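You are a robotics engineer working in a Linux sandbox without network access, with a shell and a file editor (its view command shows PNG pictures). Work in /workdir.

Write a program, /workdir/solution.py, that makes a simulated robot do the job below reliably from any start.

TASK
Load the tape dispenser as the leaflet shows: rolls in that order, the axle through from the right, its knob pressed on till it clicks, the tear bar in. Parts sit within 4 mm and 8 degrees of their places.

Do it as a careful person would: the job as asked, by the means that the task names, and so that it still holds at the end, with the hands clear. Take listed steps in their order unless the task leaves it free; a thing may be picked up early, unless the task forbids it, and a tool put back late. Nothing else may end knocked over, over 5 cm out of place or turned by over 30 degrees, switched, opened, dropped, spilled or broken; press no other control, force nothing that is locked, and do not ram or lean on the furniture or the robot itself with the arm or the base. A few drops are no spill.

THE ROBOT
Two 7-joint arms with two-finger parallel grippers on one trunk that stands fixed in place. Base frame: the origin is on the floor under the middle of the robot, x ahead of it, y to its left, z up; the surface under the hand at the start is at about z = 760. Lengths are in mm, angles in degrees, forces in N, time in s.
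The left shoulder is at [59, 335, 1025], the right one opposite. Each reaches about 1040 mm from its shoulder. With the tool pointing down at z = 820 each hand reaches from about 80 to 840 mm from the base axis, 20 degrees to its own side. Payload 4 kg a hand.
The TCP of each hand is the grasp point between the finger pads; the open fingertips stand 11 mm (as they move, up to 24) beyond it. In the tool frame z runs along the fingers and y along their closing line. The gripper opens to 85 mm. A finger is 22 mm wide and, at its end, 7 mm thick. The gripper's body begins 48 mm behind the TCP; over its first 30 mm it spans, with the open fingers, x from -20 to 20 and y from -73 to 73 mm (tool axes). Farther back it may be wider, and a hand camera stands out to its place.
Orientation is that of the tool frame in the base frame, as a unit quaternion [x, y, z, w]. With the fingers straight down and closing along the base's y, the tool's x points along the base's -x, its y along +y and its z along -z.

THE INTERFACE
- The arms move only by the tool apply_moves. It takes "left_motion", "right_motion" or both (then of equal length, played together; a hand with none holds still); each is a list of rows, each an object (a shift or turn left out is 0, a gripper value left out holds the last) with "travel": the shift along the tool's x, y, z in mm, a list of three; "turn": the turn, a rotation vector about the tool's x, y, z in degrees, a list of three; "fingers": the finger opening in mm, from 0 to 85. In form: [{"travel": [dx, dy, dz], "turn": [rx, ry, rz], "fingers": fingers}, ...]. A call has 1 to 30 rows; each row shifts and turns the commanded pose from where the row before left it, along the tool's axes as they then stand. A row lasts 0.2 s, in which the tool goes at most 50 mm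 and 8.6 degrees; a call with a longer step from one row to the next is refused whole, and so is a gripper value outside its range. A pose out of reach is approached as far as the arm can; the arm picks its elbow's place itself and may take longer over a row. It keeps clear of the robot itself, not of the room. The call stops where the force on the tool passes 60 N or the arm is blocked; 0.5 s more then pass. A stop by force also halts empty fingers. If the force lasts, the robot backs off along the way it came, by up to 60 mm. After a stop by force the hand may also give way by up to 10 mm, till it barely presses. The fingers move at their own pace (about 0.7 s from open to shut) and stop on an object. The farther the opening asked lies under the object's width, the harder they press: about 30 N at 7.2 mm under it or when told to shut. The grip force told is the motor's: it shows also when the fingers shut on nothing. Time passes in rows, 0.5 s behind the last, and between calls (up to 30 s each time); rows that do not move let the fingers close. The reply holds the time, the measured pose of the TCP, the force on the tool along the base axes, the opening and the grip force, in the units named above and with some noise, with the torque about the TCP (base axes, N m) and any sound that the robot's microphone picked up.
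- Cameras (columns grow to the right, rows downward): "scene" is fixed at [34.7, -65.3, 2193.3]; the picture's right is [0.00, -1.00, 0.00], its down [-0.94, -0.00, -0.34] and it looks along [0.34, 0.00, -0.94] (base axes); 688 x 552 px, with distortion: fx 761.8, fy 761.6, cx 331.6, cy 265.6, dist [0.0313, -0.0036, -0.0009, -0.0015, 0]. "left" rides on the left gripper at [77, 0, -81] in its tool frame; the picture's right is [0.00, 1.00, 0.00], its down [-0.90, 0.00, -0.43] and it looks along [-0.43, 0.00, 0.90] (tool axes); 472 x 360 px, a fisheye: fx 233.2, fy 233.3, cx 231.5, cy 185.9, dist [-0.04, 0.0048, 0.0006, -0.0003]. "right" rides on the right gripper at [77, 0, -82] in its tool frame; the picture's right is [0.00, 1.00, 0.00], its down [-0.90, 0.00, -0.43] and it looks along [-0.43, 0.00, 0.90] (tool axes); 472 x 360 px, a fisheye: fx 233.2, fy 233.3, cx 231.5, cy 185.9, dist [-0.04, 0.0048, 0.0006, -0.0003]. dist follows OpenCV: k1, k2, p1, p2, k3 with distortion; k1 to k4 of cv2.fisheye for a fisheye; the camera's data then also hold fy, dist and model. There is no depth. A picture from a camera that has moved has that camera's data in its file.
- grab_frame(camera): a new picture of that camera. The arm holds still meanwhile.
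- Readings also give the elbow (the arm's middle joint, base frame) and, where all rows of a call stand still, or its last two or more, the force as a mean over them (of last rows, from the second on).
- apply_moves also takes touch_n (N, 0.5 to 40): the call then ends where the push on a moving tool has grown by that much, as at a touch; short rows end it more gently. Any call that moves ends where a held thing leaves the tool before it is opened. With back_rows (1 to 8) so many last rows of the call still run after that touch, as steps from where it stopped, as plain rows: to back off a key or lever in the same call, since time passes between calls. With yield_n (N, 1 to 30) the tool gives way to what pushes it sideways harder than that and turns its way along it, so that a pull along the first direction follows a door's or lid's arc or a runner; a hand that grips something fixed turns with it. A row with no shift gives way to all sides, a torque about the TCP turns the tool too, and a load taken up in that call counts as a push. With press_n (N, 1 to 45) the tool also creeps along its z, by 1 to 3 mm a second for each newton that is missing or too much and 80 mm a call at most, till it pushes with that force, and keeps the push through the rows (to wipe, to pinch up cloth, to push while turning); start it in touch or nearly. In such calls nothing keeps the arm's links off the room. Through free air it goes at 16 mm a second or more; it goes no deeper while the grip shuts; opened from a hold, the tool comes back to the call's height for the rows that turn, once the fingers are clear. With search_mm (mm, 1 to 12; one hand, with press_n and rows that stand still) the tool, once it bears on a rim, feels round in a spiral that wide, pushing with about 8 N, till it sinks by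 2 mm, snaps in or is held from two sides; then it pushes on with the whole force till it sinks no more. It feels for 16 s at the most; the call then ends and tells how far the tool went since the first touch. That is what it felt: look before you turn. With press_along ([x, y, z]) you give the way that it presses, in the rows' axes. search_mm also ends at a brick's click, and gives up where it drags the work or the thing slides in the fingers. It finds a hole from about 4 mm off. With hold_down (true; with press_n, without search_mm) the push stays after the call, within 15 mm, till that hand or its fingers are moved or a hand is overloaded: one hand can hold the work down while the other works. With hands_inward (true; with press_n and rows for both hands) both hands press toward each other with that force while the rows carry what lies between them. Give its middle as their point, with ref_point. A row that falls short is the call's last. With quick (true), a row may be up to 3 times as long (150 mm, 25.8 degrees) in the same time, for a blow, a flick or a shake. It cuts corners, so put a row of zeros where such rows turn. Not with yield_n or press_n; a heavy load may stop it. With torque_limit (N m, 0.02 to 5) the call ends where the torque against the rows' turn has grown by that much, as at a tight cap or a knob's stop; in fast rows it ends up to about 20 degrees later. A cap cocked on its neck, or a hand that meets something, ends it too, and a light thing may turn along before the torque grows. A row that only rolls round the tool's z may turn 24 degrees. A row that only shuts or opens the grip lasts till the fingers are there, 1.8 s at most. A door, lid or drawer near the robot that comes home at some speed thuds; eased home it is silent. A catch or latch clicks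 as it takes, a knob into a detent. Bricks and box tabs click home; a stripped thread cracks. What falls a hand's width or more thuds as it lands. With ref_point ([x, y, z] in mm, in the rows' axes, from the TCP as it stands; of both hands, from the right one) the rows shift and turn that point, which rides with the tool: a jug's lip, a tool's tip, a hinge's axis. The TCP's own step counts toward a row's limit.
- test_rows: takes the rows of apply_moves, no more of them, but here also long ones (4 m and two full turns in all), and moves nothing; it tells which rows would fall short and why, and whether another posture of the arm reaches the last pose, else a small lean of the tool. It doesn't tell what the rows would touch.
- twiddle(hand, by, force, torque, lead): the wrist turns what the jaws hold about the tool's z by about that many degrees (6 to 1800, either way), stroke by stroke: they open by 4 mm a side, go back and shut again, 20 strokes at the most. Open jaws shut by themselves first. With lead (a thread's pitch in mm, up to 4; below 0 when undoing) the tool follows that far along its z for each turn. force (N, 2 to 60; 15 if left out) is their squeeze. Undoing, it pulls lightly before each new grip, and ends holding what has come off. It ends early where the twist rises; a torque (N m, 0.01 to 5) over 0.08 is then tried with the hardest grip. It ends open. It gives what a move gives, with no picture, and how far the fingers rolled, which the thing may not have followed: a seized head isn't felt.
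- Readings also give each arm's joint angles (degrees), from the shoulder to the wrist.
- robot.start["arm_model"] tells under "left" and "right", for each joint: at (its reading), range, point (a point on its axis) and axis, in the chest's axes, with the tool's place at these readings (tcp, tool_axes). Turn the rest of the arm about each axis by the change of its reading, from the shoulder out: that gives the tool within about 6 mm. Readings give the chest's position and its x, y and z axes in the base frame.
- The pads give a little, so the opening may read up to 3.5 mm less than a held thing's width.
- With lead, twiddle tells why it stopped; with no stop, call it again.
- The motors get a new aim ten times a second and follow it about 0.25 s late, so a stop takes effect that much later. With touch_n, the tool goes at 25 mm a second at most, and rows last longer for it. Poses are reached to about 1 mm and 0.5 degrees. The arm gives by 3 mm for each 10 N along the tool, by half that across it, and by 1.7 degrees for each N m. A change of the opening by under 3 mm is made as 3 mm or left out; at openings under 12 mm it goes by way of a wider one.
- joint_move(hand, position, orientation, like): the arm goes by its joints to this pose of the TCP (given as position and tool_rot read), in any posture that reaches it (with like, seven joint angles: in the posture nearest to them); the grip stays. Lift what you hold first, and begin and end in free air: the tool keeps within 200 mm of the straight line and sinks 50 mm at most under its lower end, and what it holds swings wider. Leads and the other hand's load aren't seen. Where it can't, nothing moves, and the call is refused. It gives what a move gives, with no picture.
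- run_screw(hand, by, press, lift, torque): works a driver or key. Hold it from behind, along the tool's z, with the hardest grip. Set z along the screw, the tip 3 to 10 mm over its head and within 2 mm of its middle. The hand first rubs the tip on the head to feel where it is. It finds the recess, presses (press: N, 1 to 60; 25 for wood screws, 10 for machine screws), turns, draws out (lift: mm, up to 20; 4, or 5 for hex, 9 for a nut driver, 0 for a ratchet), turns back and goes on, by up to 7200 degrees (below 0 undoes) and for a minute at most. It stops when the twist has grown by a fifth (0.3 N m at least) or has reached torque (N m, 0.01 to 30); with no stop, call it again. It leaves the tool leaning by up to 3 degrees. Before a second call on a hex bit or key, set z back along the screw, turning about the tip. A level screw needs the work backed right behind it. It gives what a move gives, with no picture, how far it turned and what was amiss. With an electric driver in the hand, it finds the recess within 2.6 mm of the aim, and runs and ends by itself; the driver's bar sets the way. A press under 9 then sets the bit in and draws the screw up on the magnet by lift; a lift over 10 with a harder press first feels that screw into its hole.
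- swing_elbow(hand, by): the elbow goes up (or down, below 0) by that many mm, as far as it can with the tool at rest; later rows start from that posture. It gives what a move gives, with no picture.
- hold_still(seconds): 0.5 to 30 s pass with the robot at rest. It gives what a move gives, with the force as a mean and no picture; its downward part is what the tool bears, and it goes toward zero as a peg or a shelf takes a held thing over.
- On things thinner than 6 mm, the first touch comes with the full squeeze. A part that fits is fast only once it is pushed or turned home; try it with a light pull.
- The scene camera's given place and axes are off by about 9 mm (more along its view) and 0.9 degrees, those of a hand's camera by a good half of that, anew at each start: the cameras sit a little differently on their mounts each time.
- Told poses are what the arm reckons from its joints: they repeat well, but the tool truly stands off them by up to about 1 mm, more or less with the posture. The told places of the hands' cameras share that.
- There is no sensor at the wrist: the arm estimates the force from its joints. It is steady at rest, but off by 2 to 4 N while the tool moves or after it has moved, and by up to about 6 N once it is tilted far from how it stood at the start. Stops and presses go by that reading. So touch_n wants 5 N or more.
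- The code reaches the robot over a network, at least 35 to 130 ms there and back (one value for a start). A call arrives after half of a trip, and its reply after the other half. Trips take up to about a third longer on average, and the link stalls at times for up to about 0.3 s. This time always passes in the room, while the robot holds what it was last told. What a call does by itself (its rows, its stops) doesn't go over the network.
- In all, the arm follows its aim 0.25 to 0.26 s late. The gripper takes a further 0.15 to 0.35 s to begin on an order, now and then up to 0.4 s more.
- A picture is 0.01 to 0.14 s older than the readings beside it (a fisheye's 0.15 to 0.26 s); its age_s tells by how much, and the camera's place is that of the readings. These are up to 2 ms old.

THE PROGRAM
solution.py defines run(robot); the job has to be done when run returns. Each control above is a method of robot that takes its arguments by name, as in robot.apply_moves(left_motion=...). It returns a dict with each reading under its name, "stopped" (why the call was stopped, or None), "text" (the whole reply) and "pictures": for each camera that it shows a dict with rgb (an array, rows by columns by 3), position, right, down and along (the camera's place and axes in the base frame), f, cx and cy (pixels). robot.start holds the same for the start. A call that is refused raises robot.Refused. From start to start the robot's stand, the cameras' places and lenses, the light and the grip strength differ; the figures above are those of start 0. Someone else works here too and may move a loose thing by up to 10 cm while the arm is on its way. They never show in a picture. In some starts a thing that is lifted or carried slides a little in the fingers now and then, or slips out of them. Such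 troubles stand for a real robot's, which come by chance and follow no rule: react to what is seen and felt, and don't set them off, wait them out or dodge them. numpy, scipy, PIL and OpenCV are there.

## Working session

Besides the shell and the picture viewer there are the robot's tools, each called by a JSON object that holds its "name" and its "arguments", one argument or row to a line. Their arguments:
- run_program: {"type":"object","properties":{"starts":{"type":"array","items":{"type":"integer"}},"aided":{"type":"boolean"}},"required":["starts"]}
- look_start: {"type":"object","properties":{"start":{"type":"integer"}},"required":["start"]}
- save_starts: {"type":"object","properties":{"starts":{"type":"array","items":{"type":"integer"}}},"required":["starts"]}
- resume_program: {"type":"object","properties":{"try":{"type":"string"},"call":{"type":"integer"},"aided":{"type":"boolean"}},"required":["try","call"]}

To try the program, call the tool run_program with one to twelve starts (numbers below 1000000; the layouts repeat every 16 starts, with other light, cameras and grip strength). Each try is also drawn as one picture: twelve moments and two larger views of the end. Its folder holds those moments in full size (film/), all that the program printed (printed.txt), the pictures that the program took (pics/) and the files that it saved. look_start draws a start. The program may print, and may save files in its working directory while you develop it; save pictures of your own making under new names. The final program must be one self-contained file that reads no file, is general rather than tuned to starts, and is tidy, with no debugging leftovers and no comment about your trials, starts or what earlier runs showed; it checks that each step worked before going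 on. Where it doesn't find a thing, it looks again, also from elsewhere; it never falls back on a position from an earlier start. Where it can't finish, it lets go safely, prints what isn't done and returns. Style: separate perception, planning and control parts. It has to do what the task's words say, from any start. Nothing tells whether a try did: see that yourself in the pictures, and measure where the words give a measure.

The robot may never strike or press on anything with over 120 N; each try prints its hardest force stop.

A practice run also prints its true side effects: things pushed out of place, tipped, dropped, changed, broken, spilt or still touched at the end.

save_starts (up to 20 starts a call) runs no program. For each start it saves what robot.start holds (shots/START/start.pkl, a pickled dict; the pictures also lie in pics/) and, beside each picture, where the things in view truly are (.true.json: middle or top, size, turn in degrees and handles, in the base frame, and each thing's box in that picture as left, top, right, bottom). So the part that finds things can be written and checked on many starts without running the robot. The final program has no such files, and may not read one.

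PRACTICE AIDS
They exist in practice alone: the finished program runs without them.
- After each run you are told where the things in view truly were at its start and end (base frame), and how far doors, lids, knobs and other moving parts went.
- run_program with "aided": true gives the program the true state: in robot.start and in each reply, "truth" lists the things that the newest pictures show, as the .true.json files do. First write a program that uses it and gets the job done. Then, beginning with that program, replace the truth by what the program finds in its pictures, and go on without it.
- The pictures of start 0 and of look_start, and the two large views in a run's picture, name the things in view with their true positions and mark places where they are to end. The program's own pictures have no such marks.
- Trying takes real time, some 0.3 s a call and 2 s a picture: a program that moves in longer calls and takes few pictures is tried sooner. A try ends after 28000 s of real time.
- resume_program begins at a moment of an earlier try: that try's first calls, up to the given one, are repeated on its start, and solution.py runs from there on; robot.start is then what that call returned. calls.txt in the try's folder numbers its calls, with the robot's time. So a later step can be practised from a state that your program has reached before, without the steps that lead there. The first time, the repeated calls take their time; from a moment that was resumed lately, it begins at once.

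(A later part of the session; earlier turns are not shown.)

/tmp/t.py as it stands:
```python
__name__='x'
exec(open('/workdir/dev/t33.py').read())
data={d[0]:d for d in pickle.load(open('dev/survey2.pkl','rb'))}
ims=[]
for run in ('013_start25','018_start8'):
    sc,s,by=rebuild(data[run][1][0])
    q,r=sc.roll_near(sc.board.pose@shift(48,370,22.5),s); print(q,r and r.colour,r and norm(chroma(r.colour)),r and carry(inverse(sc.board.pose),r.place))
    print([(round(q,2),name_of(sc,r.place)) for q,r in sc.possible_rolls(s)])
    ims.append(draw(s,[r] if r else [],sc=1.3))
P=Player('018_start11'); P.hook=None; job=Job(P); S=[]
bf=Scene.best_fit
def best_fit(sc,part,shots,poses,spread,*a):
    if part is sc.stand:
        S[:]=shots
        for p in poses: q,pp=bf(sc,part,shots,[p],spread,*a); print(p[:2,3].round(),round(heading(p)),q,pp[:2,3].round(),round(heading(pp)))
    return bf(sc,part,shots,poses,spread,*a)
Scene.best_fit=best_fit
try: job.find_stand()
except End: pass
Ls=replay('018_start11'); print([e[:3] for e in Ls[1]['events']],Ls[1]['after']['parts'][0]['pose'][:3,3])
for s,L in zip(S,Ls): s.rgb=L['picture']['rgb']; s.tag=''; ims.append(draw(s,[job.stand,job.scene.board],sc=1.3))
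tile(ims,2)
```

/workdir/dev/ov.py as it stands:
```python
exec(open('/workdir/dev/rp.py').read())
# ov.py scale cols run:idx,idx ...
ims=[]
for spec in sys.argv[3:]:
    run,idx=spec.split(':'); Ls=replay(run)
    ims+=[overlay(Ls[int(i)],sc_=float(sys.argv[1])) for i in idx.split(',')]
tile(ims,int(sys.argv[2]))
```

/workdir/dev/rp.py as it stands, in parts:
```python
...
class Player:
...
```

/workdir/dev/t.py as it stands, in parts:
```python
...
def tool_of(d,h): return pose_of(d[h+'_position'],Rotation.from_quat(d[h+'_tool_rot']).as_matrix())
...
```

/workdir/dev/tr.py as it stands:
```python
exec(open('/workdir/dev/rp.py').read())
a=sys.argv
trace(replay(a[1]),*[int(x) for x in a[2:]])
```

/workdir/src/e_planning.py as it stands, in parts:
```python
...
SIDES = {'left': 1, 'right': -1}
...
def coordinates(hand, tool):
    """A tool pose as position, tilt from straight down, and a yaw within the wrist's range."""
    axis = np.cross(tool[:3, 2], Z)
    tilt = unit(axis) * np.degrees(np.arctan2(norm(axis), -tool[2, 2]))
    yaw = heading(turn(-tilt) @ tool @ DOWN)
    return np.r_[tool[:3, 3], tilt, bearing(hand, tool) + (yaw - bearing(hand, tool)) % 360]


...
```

{"name": "run_program", "arguments": {
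  "starts": [0,1,2,3,4,5,6,8]
}}

```text
start 0: the program ran to its end; ended at 1427 s after 695 calls; force stops 0; side effects: none; picture: runs/022_start0/film.png
truly, at the start (base frame, mm): teal tape roll middle [623.0, 144.0, 794.0], turned 0.0 degrees; yellow tape roll middle [513.0, 48.0, 794.0], turned 0.0 degrees; purple tape roll middle [513.0, 96.0, 794.0], turned 0.0 degrees; red tape roll middle [513.0, 192.0, 794.0], turned 0.0 degrees; green tape roll middle [623.0, 96.0, 794.0], turned 0.0 degrees; orange tape roll middle [513.0, 144.0, 794.0], turned 0.0 degrees; blue tape roll middle [623.0, 192.0, 794.0], turned 0.0 degrees; wooden axle middle [513.0, -390.0, 796.0], turned 0.0 degrees; tear bar middle [500.0, -150.0, 783.0], turned -90.0 degrees; red axle knob middle [514.0, -10.0, 785.0], turned 180.0 degrees; black tape roll middle [513.0, 240.0, 794.0], turned 0.0 degrees; pink tape roll middle [623.0, 240.0, 794.0], turned 0.0 degrees; tape project board middle [575.0, -130.0, 776.0], turned -90.0 degrees; tape stand middle [607.0, -110.0, 799.0], turned -90.0 degrees; tape dispenser leaflet middle [782.0, 250.0, 893.0], turned -90.0 degrees; green marker middle [775.0, -140.0, 789.0], turned -179.0 degrees
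truly, at the end (base frame, mm): teal tape roll middle [618.0, -47.0, 807.0], turned 0.0 degrees; yellow tape roll middle [619.0, -68.0, 808.0], turned 0.0 degrees; purple tape roll middle [621.0, -88.0, 808.0], turned 0.0 degrees; red tape roll middle [620.0, -110.0, 808.0], turned 0.0 degrees; green tape roll middle [620.0, -130.0, 808.0], turned 0.0 degrees; orange tape roll middle [621.0, -152.0, 807.0], turned 0.0 degrees; blue tape roll middle [619.0, -172.0, 808.0], turned 180.0 degrees; wooden axle middle [619.0, -116.0, 807.0], turned 0.0 degrees; tear bar middle [500.0, -150.0, 783.0], turned -90.0 degrees; red axle knob middle [620.0, -43.0, 843.0], turned 179.0 degrees; black tape roll middle [513.0, 240.0, 794.0], turned 0.0 degrees; pink tape roll middle [623.0, 240.0, 794.0], turned 0.0 degrees
truly, parts that move: tuck flap of the marker box turns from 0 (shut) to 90 (open) degrees: 94 at the start, 94 to 94 on the way, 94 at the end; lid of the marker box turns from 0 (shut) to 180 (open) degrees: 74 at the start, 74 to 74 on the way, 74 at the end; quilt page of the glue book turns from 0 (shut) to 180 (open) degrees: -0 at the start, -0 to -0 on the way, -0 at the end; second page of the glue book turns from 0 (shut) to 180 (open) degrees: -0 at the start, -0 to -0 on the way, -0 at the end; third page of the glue book turns from 0 (shut) to 180 (open) degrees: -0 at the start, -0 to -0 on the way, -0 at the end
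roll 6: DROPPED at row 7
the knob: DROPPED at row 6
the knob: the knob is not found
the knob: the knob is not found
the knob: the knob is not found
the knob: the knob is not found
the knob: the knob is not found
the knob: the knob is not found
the knob: the knob is not found
the knob: the knob is not found
the knob: the knob is not found
Not done: the knob, the tear bar, the final check, the spare rolls

start 1: the program ran to its end; ended at 458 s after 221 calls; force stops 0; side effects: none; picture: runs/022_start1/film.png
truly, at the start (base frame, mm): teal tape roll middle [574.0, 194.0, 794.0], turned 0.0 degrees; yellow tape roll middle [463.0, 98.0, 794.0], turned 0.0 degrees; purple tape roll middle [464.0, 146.0, 794.0], turned 0.0 degrees; red tape roll middle [464.0, 242.0, 794.0], turned 0.0 degrees; green tape roll middle [574.0, 146.0, 794.0], turned 0.0 degrees; orange tape roll middle [464.0, 194.0, 794.0], turned 0.0 degrees; blue tape roll middle [574.0, 242.0, 794.0], turned 0.0 degrees; wooden axle middle [463.0, -340.0, 796.0], turned 0.0 degrees; tear bar middle [450.0, -100.0, 783.0], turned -90.0 degrees; red axle knob middle [464.0, 40.0, 785.0], turned 180.0 degrees; black tape roll middle [464.0, 290.0, 794.0], turned 0.0 degrees; pink tape roll middle [574.0, 290.0, 794.0], turned 0.0 degrees; tape dispenser leaflet middle [732.0, 300.0, 893.0], turned -90.0 degrees; tape stand middle [557.0, -60.0, 799.0], turned -90.0 degrees; tape project board middle [525.0, -80.0, 776.0], turned -90.0 degrees; green marker middle [725.0, -90.0, 789.0], turned -179.0 degrees
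truly, at the end (base frame, mm): teal tape roll middle [568.0, 2.0, 807.0], turned 0.0 degrees; yellow tape roll middle [571.0, -18.0, 808.0], turned 0.0 degrees; purple tape roll middle [568.0, -39.0, 807.0], turned 0.0 degrees; red tape roll middle [572.0, -60.0, 807.0], turned 0.0 degrees; green tape roll middle [568.0, -81.0, 807.0], turned 0.0 degrees; orange tape roll middle [568.0, -102.0, 808.0], turned 0.0 degrees; blue tape roll middle [568.0, -123.0, 807.0], turned 0.0 degrees; wooden axle middle [570.0, -66.0, 807.0], turned 0.0 degrees; tear bar middle [450.0, -100.0, 783.0], turned -90.0 degrees; red axle knob middle [691.0, -28.0, 777.0], turned 148.0 degrees; black tape roll middle [464.0, 290.0, 794.0], turned 0.0 degrees; pink tape roll middle [574.0, 290.0, 794.0], turned 0.0 degrees
truly, parts that move: front half of the glue book turns from 180 (shut) to 0 (open) degrees: -0 at the start, -0 to -0 on the way, -0 at the end
roll 4: stopped in row 11 (left hand): the held thing left the tool; the commanded pose is now the measured one
the knob: DROPPED at row 5
the knob: the fingers have missed the knob
the knob: the fingers have missed the knob
the knob: the fingers have missed the knob
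the knob: the fingers have missed the knob
the knob: the fingers have missed the knob
the knob: the fingers have missed the knob
the knob: the fingers have missed the knob
the knob: the fingers have missed the knob
the knob: the fingers have missed the knob
Not done: the knob, the tear bar, the final check, the spare rolls

start 2: the program ran to its end; ended at 375 s after 206 calls; force stops 0; side effects: none; picture: runs/022_start2/film.png
truly, at the start (base frame, mm): teal tape roll middle [723.0, 44.0, 794.0], turned 0.0 degrees; yellow tape roll middle [613.0, -52.0, 794.0], turned 0.0 degrees; purple tape roll middle [613.0, -4.0, 794.0], turned 0.0 degrees; red tape roll middle [613.0, 92.0, 794.0], turned 0.0 degrees; green tape roll middle [723.0, -4.0, 794.0], turned 0.0 degrees; orange tape roll middle [613.0, 44.0, 794.0], turned 0.0 degrees; blue tape roll middle [723.0, 92.0, 794.0], turned 0.0 degrees; wooden axle middle [613.0, -491.0, 796.0], turned 0.0 degrees; tear bar middle [600.0, -250.0, 783.0], turned -90.0 degrees; red axle knob middle [614.0, -110.0, 785.0], turned 180.0 degrees; black tape roll middle [614.0, 140.0, 794.0], turned 0.0 degrees; pink tape roll middle [724.0, 140.0, 794.0], turned 0.0 degrees; tape project board middle [675.0, -230.0, 776.0], turned -90.0 degrees; tape stand middle [707.0, -210.0, 799.0], turned -90.0 degrees; tape dispenser leaflet middle [882.0, 150.0, 893.0], turned -90.0 degrees
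truly, at the end (base frame, mm): teal tape roll middle [721.0, -147.0, 808.0], turned 179.0 degrees; yellow tape roll middle [718.0, -168.0, 807.0], turned 0.0 degrees; purple tape roll middle [718.0, -188.0, 807.0], turned 0.0 degrees; red tape roll middle [721.0, -210.0, 807.0], turned 180.0 degrees; green tape roll middle [720.0, -230.0, 808.0], turned 180.0 degrees; orange tape roll middle [718.0, -252.0, 807.0], turned 0.0 degrees; blue tape roll middle [721.0, -273.0, 808.0], turned 180.0 degrees; wooden axle middle [720.0, -216.0, 807.0], turned 0.0 degrees; tear bar middle [674.0, -209.0, 811.0], turned -90.0 degrees; red axle knob middle [720.0, -102.0, 807.0], turned 180.0 degrees
roll 5: DROPPED at row 0
the tear bar: DROPPED at row 2
The dispenser is loaded.

start 3: the program ran to its end; ended at 447 s after 222 calls; force stops 0; side effects: none; picture: runs/022_start3/film.png
truly, at the start (base frame, mm): teal tape roll middle [623.0, 94.0, 794.0], turned 0.0 degrees; yellow tape roll middle [513.0, -2.0, 794.0], turned 0.0 degrees; purple tape roll middle [513.0, 46.0, 794.0], turned 0.0 degrees; red tape roll middle [514.0, 142.0, 794.0], turned 0.0 degrees; green tape roll middle [623.0, 46.0, 794.0], turned 0.0 degrees; orange tape roll middle [513.0, 94.0, 794.0], turned 0.0 degrees; blue tape roll middle [624.0, 142.0, 794.0], turned 0.0 degrees; wooden axle middle [513.0, -441.0, 796.0], turned 0.0 degrees; tear bar middle [500.0, -200.0, 783.0], turned -90.0 degrees; red axle knob middle [514.0, -60.0, 785.0], turned 180.0 degrees; black tape roll middle [514.0, 190.0, 794.0], turned 0.0 degrees; pink tape roll middle [624.0, 190.0, 794.0], turned 0.0 degrees; tape project board middle [575.0, -180.0, 776.0], turned -90.0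 degrees; tape stand middle [607.0, -160.0, 799.0], turned -90.0 degrees; tape dispenser leaflet middle [782.0, 200.0, 893.0], turned -90.0 degrees
truly, at the end (base frame, mm): teal tape roll middle [619.0, -97.0, 808.0], turned 0.0 degrees; yellow tape roll middle [621.0, -118.0, 808.0], turned 0.0 degrees; purple tape roll middle [619.0, -139.0, 807.0], turned -1.0 degrees; red tape roll middle [618.0, -160.0, 808.0], turned 0.0 degrees; green tape roll middle [618.0, -181.0, 807.0], turned 0.0 degrees; orange tape roll middle [619.0, -203.0, 808.0], turned 0.0 degrees; blue tape roll middle [622.0, -223.0, 808.0], turned 179.0 degrees; wooden axle middle [513.0, -441.0, 796.0], turned 0.0 degrees; tear bar middle [500.0, -202.0, 783.0], turned -90.0 degrees; red axle knob middle [514.0, -60.0, 785.0], turned 180.0 degrees; tape project board middle [575.0, -180.0, 776.0], turned -90.0 degrees
the axle: DROPPED at row 7
the axle: joint_move was refused: it found no way there; nothing moved
the axle: joint_move was refused: it found no way there; nothing moved
the axle: joint_move was refused: it found no way there; nothing moved
the axle: joint_move was refused: it found no way there; nothing moved
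the axle: joint_move was refused: it found no way there; nothing moved
the axle: joint_move was refused: it found no way there; nothing moved
the axle: joint_move was refused: it found no way there; nothing moved
the axle: joint_move was refused: it found no way there; nothing moved
the axle: joint_move was refused: it found no way there; nothing moved
Not done: the axle, the knob, the tear bar, the final check, the spare rolls

start 4: the program ran to its end; ended at 1141 s after 543 calls; force stops 0; side effects: tape knob on the floor; picture: runs/022_start4/film.png
truly, at the start (base frame, mm): teal tape roll middle [724.0, 194.0, 794.0], turned 0.0 degrees; yellow tape roll middle [613.0, 98.0, 794.0], turned 0.0 degrees; purple tape roll middle [614.0, 146.0, 794.0], turned 0.0 degrees; red tape roll middle [614.0, 242.0, 794.0], turned 0.0 degrees; green tape roll middle [724.0, 146.0, 794.0], turned 0.0 degrees; orange tape roll middle [614.0, 194.0, 794.0], turned 0.0 degrees; blue tape roll middle [724.0, 242.0, 794.0], turned 0.0 degrees; wooden axle middle [613.0, -341.0, 796.0], turned 0.0 degrees; tear bar middle [600.0, -100.0, 783.0], turned -90.0 degrees; red axle knob middle [614.0, 40.0, 785.0], turned 180.0 degrees; tape project board middle [675.0, -80.0, 776.0], turned -90.0 degrees; tape stand middle [707.0, -60.0, 799.0], turned -90.0 degrees; black tape roll middle [614.0, 290.0, 794.0], turned 0.0 degrees; pink tape roll middle [724.0, 290.0, 794.0], turned 0.0 degrees; green marker middle [875.0, -90.0, 789.0], turned -179.0 degrees; blue marker middle [893.0, -89.0, 790.0], turned 0.0 degrees
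truly, at the end (base frame, mm): 
the axle: DROPPED at row 2
the knob: DROPPED at row 5
the knob: the knob is not found
the knob: the knob is not found
the knob: the knob is not found
the knob: the knob is not found
the knob: the knob is not found
the knob: the knob is not found
the knob: the knob is not found
the knob: the knob is not found
the knob: the knob is not found
Not done: the knob, the tear bar, the final check, the spare rolls

start 5: the program ran to its end; ended at 436 s after 224 calls; force stops 0; side effects: none; picture: runs/022_start5/film.png
truly, at the start (base frame, mm): teal tape roll middle [723.0, 94.0, 794.0], turned 0.0 degrees; yellow tape roll middle [613.0, -2.0, 794.0], turned 0.0 degrees; purple tape roll middle [613.0, 46.0, 794.0], turned 0.0 degrees; red tape roll middle [614.0, 142.0, 794.0], turned 0.0 degrees; green tape roll middle [723.0, 46.0, 794.0], turned 0.0 degrees; orange tape roll middle [613.0, 94.0, 794.0], turned 0.0 degrees; blue tape roll middle [724.0, 142.0, 794.0], turned 0.0 degrees; wooden axle middle [613.0, -441.0, 796.0], turned 0.0 degrees; tear bar middle [600.0, -200.0, 783.0], turned -90.0 degrees; red axle knob middle [614.0, -60.0, 785.0], turned 180.0 degrees; black tape roll middle [614.0, 190.0, 794.0], turned 0.0 degrees; pink tape roll middle [724.0, 190.0, 794.0], turned 0.0 degrees; tape project board middle [675.0, -180.0, 776.0], turned -90.0 degrees; tape stand middle [707.0, -160.0, 799.0], turned -90.0 degrees; tape dispenser leaflet middle [882.0, 200.0, 893.0], turned -90.0 degrees
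truly, at the end (base frame, mm): teal tape roll middle [723.0, -97.0, 808.0], turned 0.0 degrees; yellow tape roll middle [719.0, -118.0, 808.0], turned 0.0 degrees; purple tape roll middle [719.0, -138.0, 807.0], turned 0.0 degrees; red tape roll middle [722.0, -160.0, 807.0], turned 180.0 degrees; green tape roll middle [721.0, -181.0, 808.0], turned -179.0 degrees; orange tape roll middle [721.0, -202.0, 808.0], turned 179.0 degrees; blue tape roll middle [721.0, -222.0, 808.0], turned 180.0 degrees; wooden axle middle [720.0, -166.0, 807.0], turned 0.0 degrees; tear bar middle [675.0, -159.0, 811.0], turned -90.0 degrees; red axle knob middle [721.0, -52.0, 807.0], turned 180.0 degrees; black tape roll middle [614.0, 190.0, 794.0], turned 0.0 degrees
roll 6: DROPPED at row 5
the tear bar: DROPPED at row 0
the tear bar: stopped in row 4 (right hand): the held thing left the tool; the commanded pose is now the measured one
The dispenser is loaded.

start 6: the program ran to its end; ended at 565 s after 286 calls; force stops 0; side effects: none; picture: runs/022_start6/film.png
truly, at the start (base frame, mm): teal tape roll middle [624.0, 144.0, 794.0], turned 0.0 degrees; yellow tape roll middle [513.0, 48.0, 794.0], turned 0.0 degrees; purple tape roll middle [513.0, 96.0, 794.0], turned 0.0 degrees; red tape roll middle [514.0, 192.0, 794.0], turned 0.0 degrees; green tape roll middle [623.0, 96.0, 794.0], turned 0.0 degrees; orange tape roll middle [514.0, 144.0, 794.0], turned 0.0 degrees; blue tape roll middle [624.0, 192.0, 794.0], turned 0.0 degrees; wooden axle middle [513.0, -391.0, 796.0], turned 0.0 degrees; tear bar middle [500.0, -150.0, 783.0], turned -90.0 degrees; red axle knob middle [514.0, -10.0, 785.0], turned 180.0 degrees; black tape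 roll middle [514.0, 240.0, 794.0], turned 0.0 degrees; tape stand middle [607.0, -110.0, 799.0], turned -90.0 degrees; tape project board middle [575.0, -130.0, 776.0], turned -90.0 degrees; pink tape roll middle [624.0, 240.0, 794.0], turned 0.0 degrees
truly, at the end (base frame, mm): teal tape roll middle [622.0, -47.0, 808.0], turned -180.0 degrees; yellow tape roll middle [621.0, -68.0, 808.0], turned -180.0 degrees; purple tape roll middle [618.0, -88.0, 807.0], turned -1.0 degrees; red tape roll middle [618.0, -110.0, 808.0], turned -1.0 degrees; green tape roll middle [621.0, -130.0, 808.0], turned 179.0 degrees; orange tape roll middle [619.0, -152.0, 808.0], turned 179.0 degrees; blue tape roll middle [619.0, -173.0, 808.0], turned 180.0 degrees; wooden axle middle [620.0, -117.0, 807.0], turned -1.0 degrees; tear bar middle [574.0, -109.0, 811.0], turned 89.0 degrees; red axle knob middle [621.0, -3.0, 807.0], turned 179.0 degrees; black tape roll middle [514.0, 240.0, 794.0], turned 0.0 degrees; pink tape roll middle [624.0, 240.0, 794.0], turned 0.0 degrees
roll 2: DROPPED at row 4
roll 7: DROPPED at row 11
the tear bar: DROPPED at row 3
the tear bar: there is no room to grip the tear bar
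the tear bar: there is no room to grip the tear bar
the tear bar: there is no room to grip the tear bar
the tear bar: the fingers have missed the tear bar
The dispenser is loaded.

start 8: the program ran to its end; ended at 437 s after 237 calls; force stops 0; side effects: none; picture: runs/022_start8/film.png
truly, at the start (base frame, mm): teal tape roll middle [723.0, 44.0, 794.0], turned 0.0 degrees; yellow tape roll middle [613.0, -52.0, 794.0], turned 0.0 degrees; purple tape roll middle [613.0, -4.0, 794.0], turned 0.0 degrees; red tape roll middle [613.0, 92.0, 794.0], turned 0.0 degrees; green tape roll middle [723.0, -4.0, 794.0], turned 0.0 degrees; orange tape roll middle [613.0, 44.0, 794.0], turned 0.0 degrees; blue tape roll middle [723.0, 92.0, 794.0], turned 0.0 degrees; wooden axle middle [613.0, -491.0, 796.0], turned 0.0 degrees; tear bar middle [600.0, -250.0, 783.0], turned -90.0 degrees; red axle knob middle [614.0, -110.0, 785.0], turned 180.0 degrees; black tape roll middle [614.0, 140.0, 794.0], turned 0.0 degrees; tape project board middle [675.0, -230.0, 776.0], turned -90.0 degrees; tape stand middle [707.0, -210.0, 799.0], turned -90.0 degrees; pink tape roll middle [724.0, 140.0, 794.0], turned 0.0 degrees
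truly, at the end (base frame, mm): teal tape roll middle [722.0, -146.0, 808.0], turned -180.0 degrees; yellow tape roll middle [718.0, -167.0, 808.0], turned 0.0 degrees; purple tape roll middle [718.0, -187.0, 807.0], turned 0.0 degrees; red tape roll middle [721.0, -208.0, 808.0], turned -180.0 degrees; green tape roll middle [721.0, -230.0, 808.0], turned 180.0 degrees; orange tape roll middle [718.0, -251.0, 808.0], turned 0.0 degrees; blue tape roll middle [720.0, -272.0, 808.0], turned 0.0 degrees; wooden axle middle [720.0, -214.0, 807.0], turned 0.0 degrees; tear bar middle [675.0, -208.0, 811.0], turned -90.0 degrees; red axle knob middle [720.0, -101.0, 807.0], turned 180.0 degrees
roll 7: stopped in row 10 (right hand): the held thing left the tool; the commanded pose is now the measured one
the axle: DROPPED at row 6
the tear bar: DROPPED at row 1
the final check: not seen in place: roll
the final check: not seen in place: roll
The dispenser is loaded.
```

```bash
cd /workdir && cat > dev/calls.py <<'E'
exec(open('/workdir/dev/rp.py').read())
P=Player(sys.argv[1]); lo,hi=int(sys.argv[2]),int(sys.argv[3])
for i,(n,a,r) in enumerate(P.calls):
    if not lo<=i+1<=hi: continue
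    if isinstance(r,str): print(i+1,n,{k:np.round(v,2).tolist() if not isinstance(v,str) else v for k,v in a.items()},r); continue
    if n=='grab_frame': print(i+1,'look',a['camera']); continue
    hs=[h for h in SIDES if h+'_motion' in a or a.get('hand')==h]
    print(i+1,n[:5],{k:v for k,v in a.items() if k in('touch_n','press_n')},*[(h[0],len(a.get(h+'_motion',[])),coordinates(h,tool_of(r,h)).round().astype(int).tolist(),r[h+'_width'],np.round(r[h+'_joint angles']).astype(int).tolist()) for h in hs],(r['stopped'] or '')[:110])
E
python3 dev/calls.py 022_start3 116 175; (timeout 500 python3 dev/tr.py 022_start8 > runs/022_start8/trace.txt &) ; timeout 500 python3 dev/tr.py 022_start1 > runs/022_start1/trace.txt
```

```text
116 apply {'touch_n': 8} ('r', 9, [515, -544, 809, 0, 0, 0, 270], 47.5, [-57, 57, -59, 92, 54, 63, 74]) 
117 apply {} ('r', 1, [515, -544, 810, 0, 0, 0, 270], 27.7, [-57, 57, -59, 92, 54, 63, 74]) 
118 apply {} ('r', 15, [618, -312, 875, 0, 0, 0, 269], 0.0, [-25, 56, -58, 75, 47, 74, 55]) 
119 apply {} ('r', 12, [488, -216, 914, 0, -20, 0, 180], 0.0, [21, 17, 2, 119, 14, 26, -30]) 
120 look right
121 apply {} ('r', 10, [547, -264, 896, 0, 0, 0, 110], 0.0, [29, 36, 35, 91, -23, 60, -58]) 
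122 look right
123 apply {} ('r', 12, [486, -286, 873, 0, -30, 0, 180], 0.0, [22, 19, 16, 136, 16, -4, -24]) 
124 look right
125 apply {} ('r', 14, [549, -305, 898, 0, 0, 0, 250], 0.0, [-15, 36, -29, 90, 20, 60, 51]) 
126 look right
127 apply {} ('r', 8, [619, -371, 854, 5, 4, 0, 306], 48.2, [-32, 61, -61, 70, 46, 78, 102]) 
128 look right
129 apply {} ('r', 1, [618, -368, 840, 5, 4, 0, 306], 48.2, [-32, 62, -60, 72, 47, 76, 101]) 
130 apply {'touch_n': 8} ('r', 9, [616, -366, 800, 5, 4, 0, 306], 48.2, [-32, 65, -58, 74, 48, 71, 100]) 
131 apply {} ('r', 1, [616, -366, 800, 5, 4, 0, 306], 27.7, [-32, 65, -58, 74, 48, 71, 100]) 
132 apply {} ('r', 10, [619, -314, 871, 0, 0, 0, 270], 27.7, [-18, 49, -40, 76, 32, 66, 66]) 
133 look right
134 apply {} ('r', 9, [619, -481, 822, 2, 0, 0, 269], 27.7, [-35, 56, -39, 73, 33, 63, 83]) 
135 apply {} ('l', 26, [538, -254, 812, -10, -72, 0, 190], 53.6, [60, 74, -22, 74, 116, 75, -158]) 
136 apply {} ('l', 4, [539, -253, 979, -10, -72, 0, 190], 54.0, [57, 57, -27, 77, 108, 74, -142]) 
137 joint_move {'hand': 'left', 'position': [533.9, -253.64, 960.0], 'orientation': [0.8, 0.07, 0.58, 0.13], 'like': [51.1, 40.0, 0.0, 70.0, 0.0, 70.0, -61.03]} it found no way there; nothing moved
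138 apply {} ('l', 16, [339, 480, 1000, 0, 0, 0, 190], 54.0, [-23, 4, 6, 111, -1, 65, 20]) 
139 apply {} ('r', 9, [620, -316, 872, 3, 0, 0, 269], 27.7, [-20, 49, -40, 75, 30, 66, 68]) 
140 look right
141 apply {} ('r', 9, [620, -483, 821, 3, 0, 0, 269], 27.7, [-36, 56, -40, 72, 32, 64, 84]) 
142 apply {} ('l', 20, [536, -254, 812, -10, -72, 0, 190], 54.0, [63, 72, -15, 75, 112, 71, -159]) 
143 apply {} ('l', 4, [539, -252, 979, -9, -72, 0, 190], 54.0, [61, 55, -20, 77, 104, 70, -143]) 
144 joint_move {'hand': 'left', 'position': [533.63, -253.43, 960.0], 'orientation': [0.8, 0.07, 0.58, 0.13], 'like': [51.11, 40.0, 0.0, 70.0, 0.0, 70.0, -61.04]} it found no way there; nothing moved
145 apply {} ('l', 16, [338, 481, 1000, 0, 0, 0, 190], 54.0, [-11, 4, 19, 112, -2, 65, 21]) 
146 apply {} ('r', 8, [515, -547, 846, 3, 0, 0, 270], 27.7, [-52, 47, -42, 88, 32, 59, 91]) 
147 apply {'touch_n': 6} ('r', 8, [514, -546, 810, 4, 0, 0, 270], 27.7, [-51, 50, -41, 90, 33, 54, 90]) 
148 apply {} ('r', 4, [515, -549, 865, 4, 0, 0, 270], 43.9, [-52, 46, -43, 87, 30, 62, 92]) 
149 apply {} ('r', 4, [514, -544, 865, 0, 0, 0, 270], 47.9, [-50, 44, -42, 89, 32, 60, 89]) 
150 look right
151 apply {} ('r', 1, [514, -545, 850, 0, 0, 0, 270], 47.9, [-49, 45, -41, 90, 33, 58, 89]) 
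152 apply {'touch_n': 8} ('r', 9, [514, -544, 811, 0, 0, 0, 270], 47.9, [-48, 49, -40, 92, 36, 53, 86]) 
153 apply {} ('r', 1, [514, -544, 811, 0, 0, 0, 270], 27.7, [-48, 49, -40, 92, 36, 53, 86]) 
154 apply {} ('r', 12, [620, -314, 872, 0, 0, 0, 270], 27.7, [-18, 49, -40, 75, 32, 67, 66]) 
155 look right
156 apply {} ('r', 9, [620, -481, 820, 2, 0, 0, 270], 27.7, [-35, 56, -39, 72, 33, 64, 83]) 
157 apply {} ('l', 20, [536, -253, 812, -10, -72, 0, 190], 54.0, [65, 72, -11, 75, 109, 68, -160]) 
158 apply {} ('l', 4, [539, -252, 979, -10, -72, 0, 190], 54.0, [63, 54, -14, 78, 101, 67, -144]) 
159 joint_move {'hand': 'left', 'position': [533.77, -253.43, 960.0], 'orientation': [0.8, 0.07, 0.58, 0.13], 'like': [51.1, 40.0, 0.0, 70.0, 0.0, 70.0, -61.03]} it found no way there; nothing moved
160 apply {} ('l', 16, [339, 481, 1000, 0, 0, 0, 190], 54.0, [-1, 4, 30, 112, -3, 65, 22]) 
161 apply {} ('r', 9, [619, -316, 872, 2, 0, 0, 270], 27.7, [-20, 49, -40, 76, 31, 66, 67]) 
162 look right
163 apply {} ('r', 9, [619, -481, 822, 3, 0, 0, 270], 27.7, [-36, 56, -40, 72, 33, 64, 84]) 
164 apply {} ('l', 20, [536, -254, 812, -10, -73, 0, 190], 54.0, [69, 71, -5, 75, 105, 64, -162]) 
165 apply {} ('l', 4, [538, -252, 979, -9, -72, 0, 190], 54.0, [67, 54, -7, 77, 97, 63, -144]) 
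166 joint_move {'hand': 'left', 'position': [533.72, -253.27, 960.0], 'orientation': [0.8, 0.07, 0.58, 0.13], 'like': [51.1, 40.0, 0.0, 70.0, 0.0, 70.0, -61.03]} it found no way there; nothing moved
167 apply {} ('l', 16, [340, 480, 1000, 0, 0, 0, 190], 54.0, [5, 4, 36, 112, -3, 65, 22]) 
168 apply {} ('r', 8, [514, -546, 845, 3, 0, 0, 270], 27.7, [-51, 47, -43, 88, 32, 59, 90]) 
169 apply {'touch_n': 6} ('r', 7, [514, -545, 811, 3, 0, 0, 270], 27.7, [-50, 50, -41, 90, 34, 54, 89]) 
170 apply {} ('r', 4, [515, -548, 866, 3, 0, 0, 270], 43.9, [-52, 45, -43, 87, 30, 61, 92]) 
171 apply {} ('r', 4, [514, -545, 865, 0, 0, 0, 270], 47.9, [-50, 44, -42, 89, 32, 60, 89]) 
172 look right
173 apply {} ('r', 1, [516, -544, 850, 0, 0, 0, 270], 47.9, [-49, 45, -41, 90, 33, 58, 89]) 
174 apply {'touch_n': 8} ('r', 9, [515, -545, 810, 0, 0, 0, 270], 47.9, [-48, 49, -40, 92, 37, 53, 86]) 
175 apply {} ('r', 1, [514, -545, 810, 0, 0, 0, 270], 27.7, [-49, 49, -40, 92, 36, 53, 86]) 
```

```bash
cd /workdir && for d in runs/019_* runs/020_* runs/022_*; do echo -n "$(basename $d):$(grep -c joint_move $d/calls.txt) "; done; echo; sleep 60; tail -22 runs/022_start1/trace.txt | cut -c1-330 | head -12; echo; tail -9 runs/022_start8/trace.txt | cut -c1-520
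```

```text
019_start28:2 019_start29:2 019_start30:2 019_start31:2 019_start32:2 019_start33:3 019_start34:2 019_start35:3 019_start36:2 019_start37:2 019_start38:3 019_start39:2 020_start11:2 020_start29:2 020_start30:2 020_start32:2 020_start33:2 020_start36:2 020_start38:2 020_start39:2 022_start0:2 022_start1:2 022_start2:2 022_start3:2 022_start4:2 022_start5:3 022_start6:4 022_start8:3 
37 #122 243s l aim_at<pick<pick<fetch<LR | roll6 0.82 [2.0, -0.6, 0.7] | #124 8  l:d[0.1, 0.3, 0.3] F[1, 2, 1]
38 #127 252s l look_at_held<hover<LR | roll6 0.74 [-0.1, -0.6, 0.3] | stand 0.72 [0.5, 0.3, -0.2] | #129 8  l:d[0.5, -0.3, 0.3] F[1, 1, 2]
39 #131 256s l astray<confirm<LR | stand 0.83 [-0.3, -0.1, 0.1] | roll6 0.67 [-1.3, -1.3, 1.0]
40 #133 260s l view_stand<astray<check_rolls | stand 0.68 [-0.8, 0.6, 0.4] | stand 0.68 [-0.8, 0.6, 0.4] | roll4 0.70 [-1.1, -1.7, -0.9] | roll3 0.71 [1.4, -0.3, -0.0] | roll2 0.59 [-1.4, -0.0, 0.2] | roll5 0.81 [2.4, -0.5, -0.3] | roll7 0.56 [-1.1, 0.1, 0.6] | roll1 0.74 [-1.2, 0.0, -0.4] | roll6 0.81 [-1.2, 0.7, -0.5]
41 #136 268s r aim_at<pick<pick<fetch<thread_axle<insert_axle | axle 0.69 [0.0, -0.3, 0.4] | #138 8  r:d[-1.2, -0.7, -0.3] F[0, -2, 0]
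42 #141 277s r look_at_held<hover<thread_axle<insert_axle | axle 0.71 [-0.0, 1.2, -0.0, -0.8, 0.0, -0.7] | stand 0.75 [0.2, -1.7, -0.3]
43 #144 284s l sight_axle<thread_axle<insert_axle | axle 0.56 [569, -379, 808] | #148 10  r:d[-0.4, -64.0, 0.4] F[0, -1, -1] | #149 10  r:d[-0.8, -3.4, 0.4] F[1, -6, 0]
44 #152 306s r astray<confirm<insert_axle | stand 0.76 [-0.2, 0.3, -0.2] | axle 0.70 [-0.0]
45 #155 312s l aim_at<pick<pick<fetch<press_knob | knob 0.74 [-0.4, -1.0, -1.5] | #157 8  l:d[0.6, -0.4, 0.2] F[1, 0, 1] | "the knob: DROPPED at row 5"
46 #161 324s l view_board<recover<pick<pick<fetch<press_knob | knob 0.90 [690, -26, 776] | knob 0.90 [682, -25, 787]
47 #164 335s r examine<recover<pick<pick<fetch<press_knob | 
48 #166 338s r examine<recover<pick<pick<fetch<press_knob | 

65 #218 406s r look_at_held<hover<insert_bar | tear bar 0.67 [-0.0, -0.0, -0.0] | stand 0.71 [0.3, -0.2, 0.0] | #219 7  r:d[0.0, 0.5, 0.7] F[0, 1, 2]
66 #221 410s r astray<confirm<insert_bar | stand 0.66 [0.1, 0.3, -0.1] | stand 0.66 [0.1, 0.3, -0.1] | tear bar 0.88 [0.1, -0.3, 0.0]
67 #223 414s r view_stand<astray<inspect | stand 0.62 [-0.2, -1.3, 0.1] | stand 0.62 [-0.2, -1.3, 0.0] | roll3 0.75 [1.3, -0.1, 1.3] | roll4 0.63 [-2.9, -0.3, 0.8] | roll2 0.34 [-1.9, 3.5, -0.5] | roll8 0.57 [1.5, 1.7, 0.7] | roll6 0.50 [1.6, 0.1, 0.4] | roll1 0.34 [-2.6, -0.1, -0.2] | roll5 0.67 [-0.4, -0.1, -0.5] | axle 0.70 [-0.9] | knob 0.82 [0.1] | tear bar 0.84 [0.0, 0.1, -0.2]
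68 #225 417s r view_stand<astray<inspect | stand 0.55 [-0.1, 0.2, -0.1] | stand 0.55 [-0.1, 0.2, -0.1] | roll2 0.45 [-2.0, 0.6, 0.5] | roll1 0.34 [-3.1, 0.1, -0.8] | "the final check: not seen in place: roll"
69 #227 420s r view_stand<astray<inspect | stand 0.72 [-0.5, -0.3, -0.1] | roll3 0.72 [1.4, -0.2, 0.9] | roll4 0.60 [-2.7, -0.3, 0.7] | roll2 0.39 [-2.0, 3.4, -0.2] | roll8 0.48 [-1.0, 0.1, -1.7] | roll6 0.51 [1.7, 0.2, 0.1] | roll1 0.37 [-2.9, 0.0, 0.4] | roll5 0.68 [0.0, -0.0, -0.9] | axle 0.74 [-0.9] | knob 0.82 [-0.3] | tear bar 0.81 [0.3, 0.1, -0.1]
70 #229 422s r view_stand<astray<inspect | stand 0.61 [0.5, 0.3, 0.1] | stand 0.61 [0.5, 0.3, 0.1] | roll2 0.50 [-2.4, 0.7, 0.3] | roll1 0.44 [-3.4, -0.1, -0.5] | "the final check: not seen in place: roll"
71 #231 425s r view_stand<astray<inspect | stand 0.74 [-0.5, -0.7, -0.2] | roll3 0.72 [1.6, -0.2, 0.2] | roll4 0.63 [-2.4, -0.4, 0.4] | roll2 0.45 [-1.0, 1.6, 3.3] | roll8 0.55 [0.4, 1.2, 1.2] | roll6 0.55 [1.7, 0.2, -0.4] | roll1 0.48 [-0.2, 0.2, 1.0] | roll5 0.72 [0.0, 0.1, -0.8] | axle 0.75 [-0.9] | knob 0.82 [-0.2] | tear bar 0.82 [0.3, -0.0, -0.2]
72 #234 431s l restore_spares | roll0 0.94 [0.8, -0.2, 1.0, -1.0, -0.0, 0.1] | roll7 0.72 [1.3, -0.1, -0.0, 0.1, -0.0, -0.4]
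73 #236 433s l restore_spares | roll0 0.75 [0.5, 0.3, 0.5, 0.8, 0.0, 0.2] | roll7 0.72 [0.9, -0.1, -0.9, 0.4, -0.0, -0.8] | "The dispenser is loaded."
```

```bash
cd /workdir && tail -10 runs/022_start1/trace.txt | cut -c1-400; timeout 300 python3 dev/ov.py 1.2 3 022_start1:46,47,48,50,51,52
```

```text
49 #168 342s r examine<recover<pick<pick<fetch<press_knob | knob 0.60 [-1.9, 1.3, -1.0, 0.8, -0.0, -1.5] | knob 0.60 [691, -28, 775]
50 #171 352s l aim_at<pick<pick<fetch<press_knob | knob 0.79 [0.5, -0.7, -0.0] | #173 8 stopped in row 7 (left hand): the force on the tool changed  l:d[-3.6, -0.1, 25.4] F[0, 0, 4] | "the knob: the fingers have missed the knob"
51 #176 358s l aim_at<pick<pick<fetch<press_knob | knob 0.79 [-0.2, 0.1, 1.2] | #178 8 stopped in row 6 (left hand): the force on the tool changed  l:d[-3.3, -0.6, 25.7] F[0, 0, 2] | "the knob: the fingers have missed the knob"
52 #182 370s r aim_at<pick<pick<fetch<press_knob | knob 0.63 [-0.7, 0.8, -3.7] | #184 8 stopped in row 9 (right hand): the force on the tool changed r:d[0.7, 0.5, 9.2] F[-1, -1, 2] | "the knob: the fingers have missed the knob"
53 #187 380s r aim_at<pick<pick<fetch<press_knob | knob 0.63 [0.9, -0.5, 2.1] | #189 8 stopped in row 9 (right hand): the force on the tool changed r:d[0.8, 1.0, 9.0] F[-1, -1, 2] | "the knob: the fingers have missed the knob"
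54 #193 393s l aim_at<pick<pick<fetch<press_knob | knob 0.80 [-0.2, -0.6, 1.2] | #195 8 stopped in row 7 (left hand): the force on the tool changed  l:d[-3.3, 0.0, 25.7] F[0, 0, 2] | "the knob: the fingers have missed the knob"
55 #199 408s r aim_at<pick<pick<fetch<press_knob | knob 0.65 [-0.8, 0.2, 2.3] | #201 8 stopped in row 9 (right hand): the force on the tool changed r:d[1.3, 3.0, 9.0] F[-1, -2, 2] | "the knob: the fingers have missed the knob"
56 #205 421s l aim_at<pick<pick<fetch<press_knob | knob 0.79 [0.8, 0.0, -2.8] | #207 8 stopped in row 7 (left hand): the force on the tool changed  l:d[-3.0, -0.0, 25.9] F[0, 0, 2] | "the knob: the fingers have missed the knob"
57 #211 435s r aim_at<pick<pick<fetch<press_knob | knob 0.63 [0.2, -0.5, -1.6] | #213 8 stopped in row 8 (right hand): the force on the tool changed r:d[1.4, 0.6, 9.0] F[0, -1, 1] | "the knob: the fingers have missed the knob"
58 #217 449s l aim_at<pick<pick<fetch<press_knob | knob 0.79 [-0.3, 0.4, 2.4] | #219 8 stopped in row 6 (left hand): the force on the tool changed  l:d[-3.7, 0.4, 25.6] F[0, -1, 3] | "the knob: the fingers have missed the knob" | "ne: the knob, the tear bar, the final check, the spare rolls"
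```

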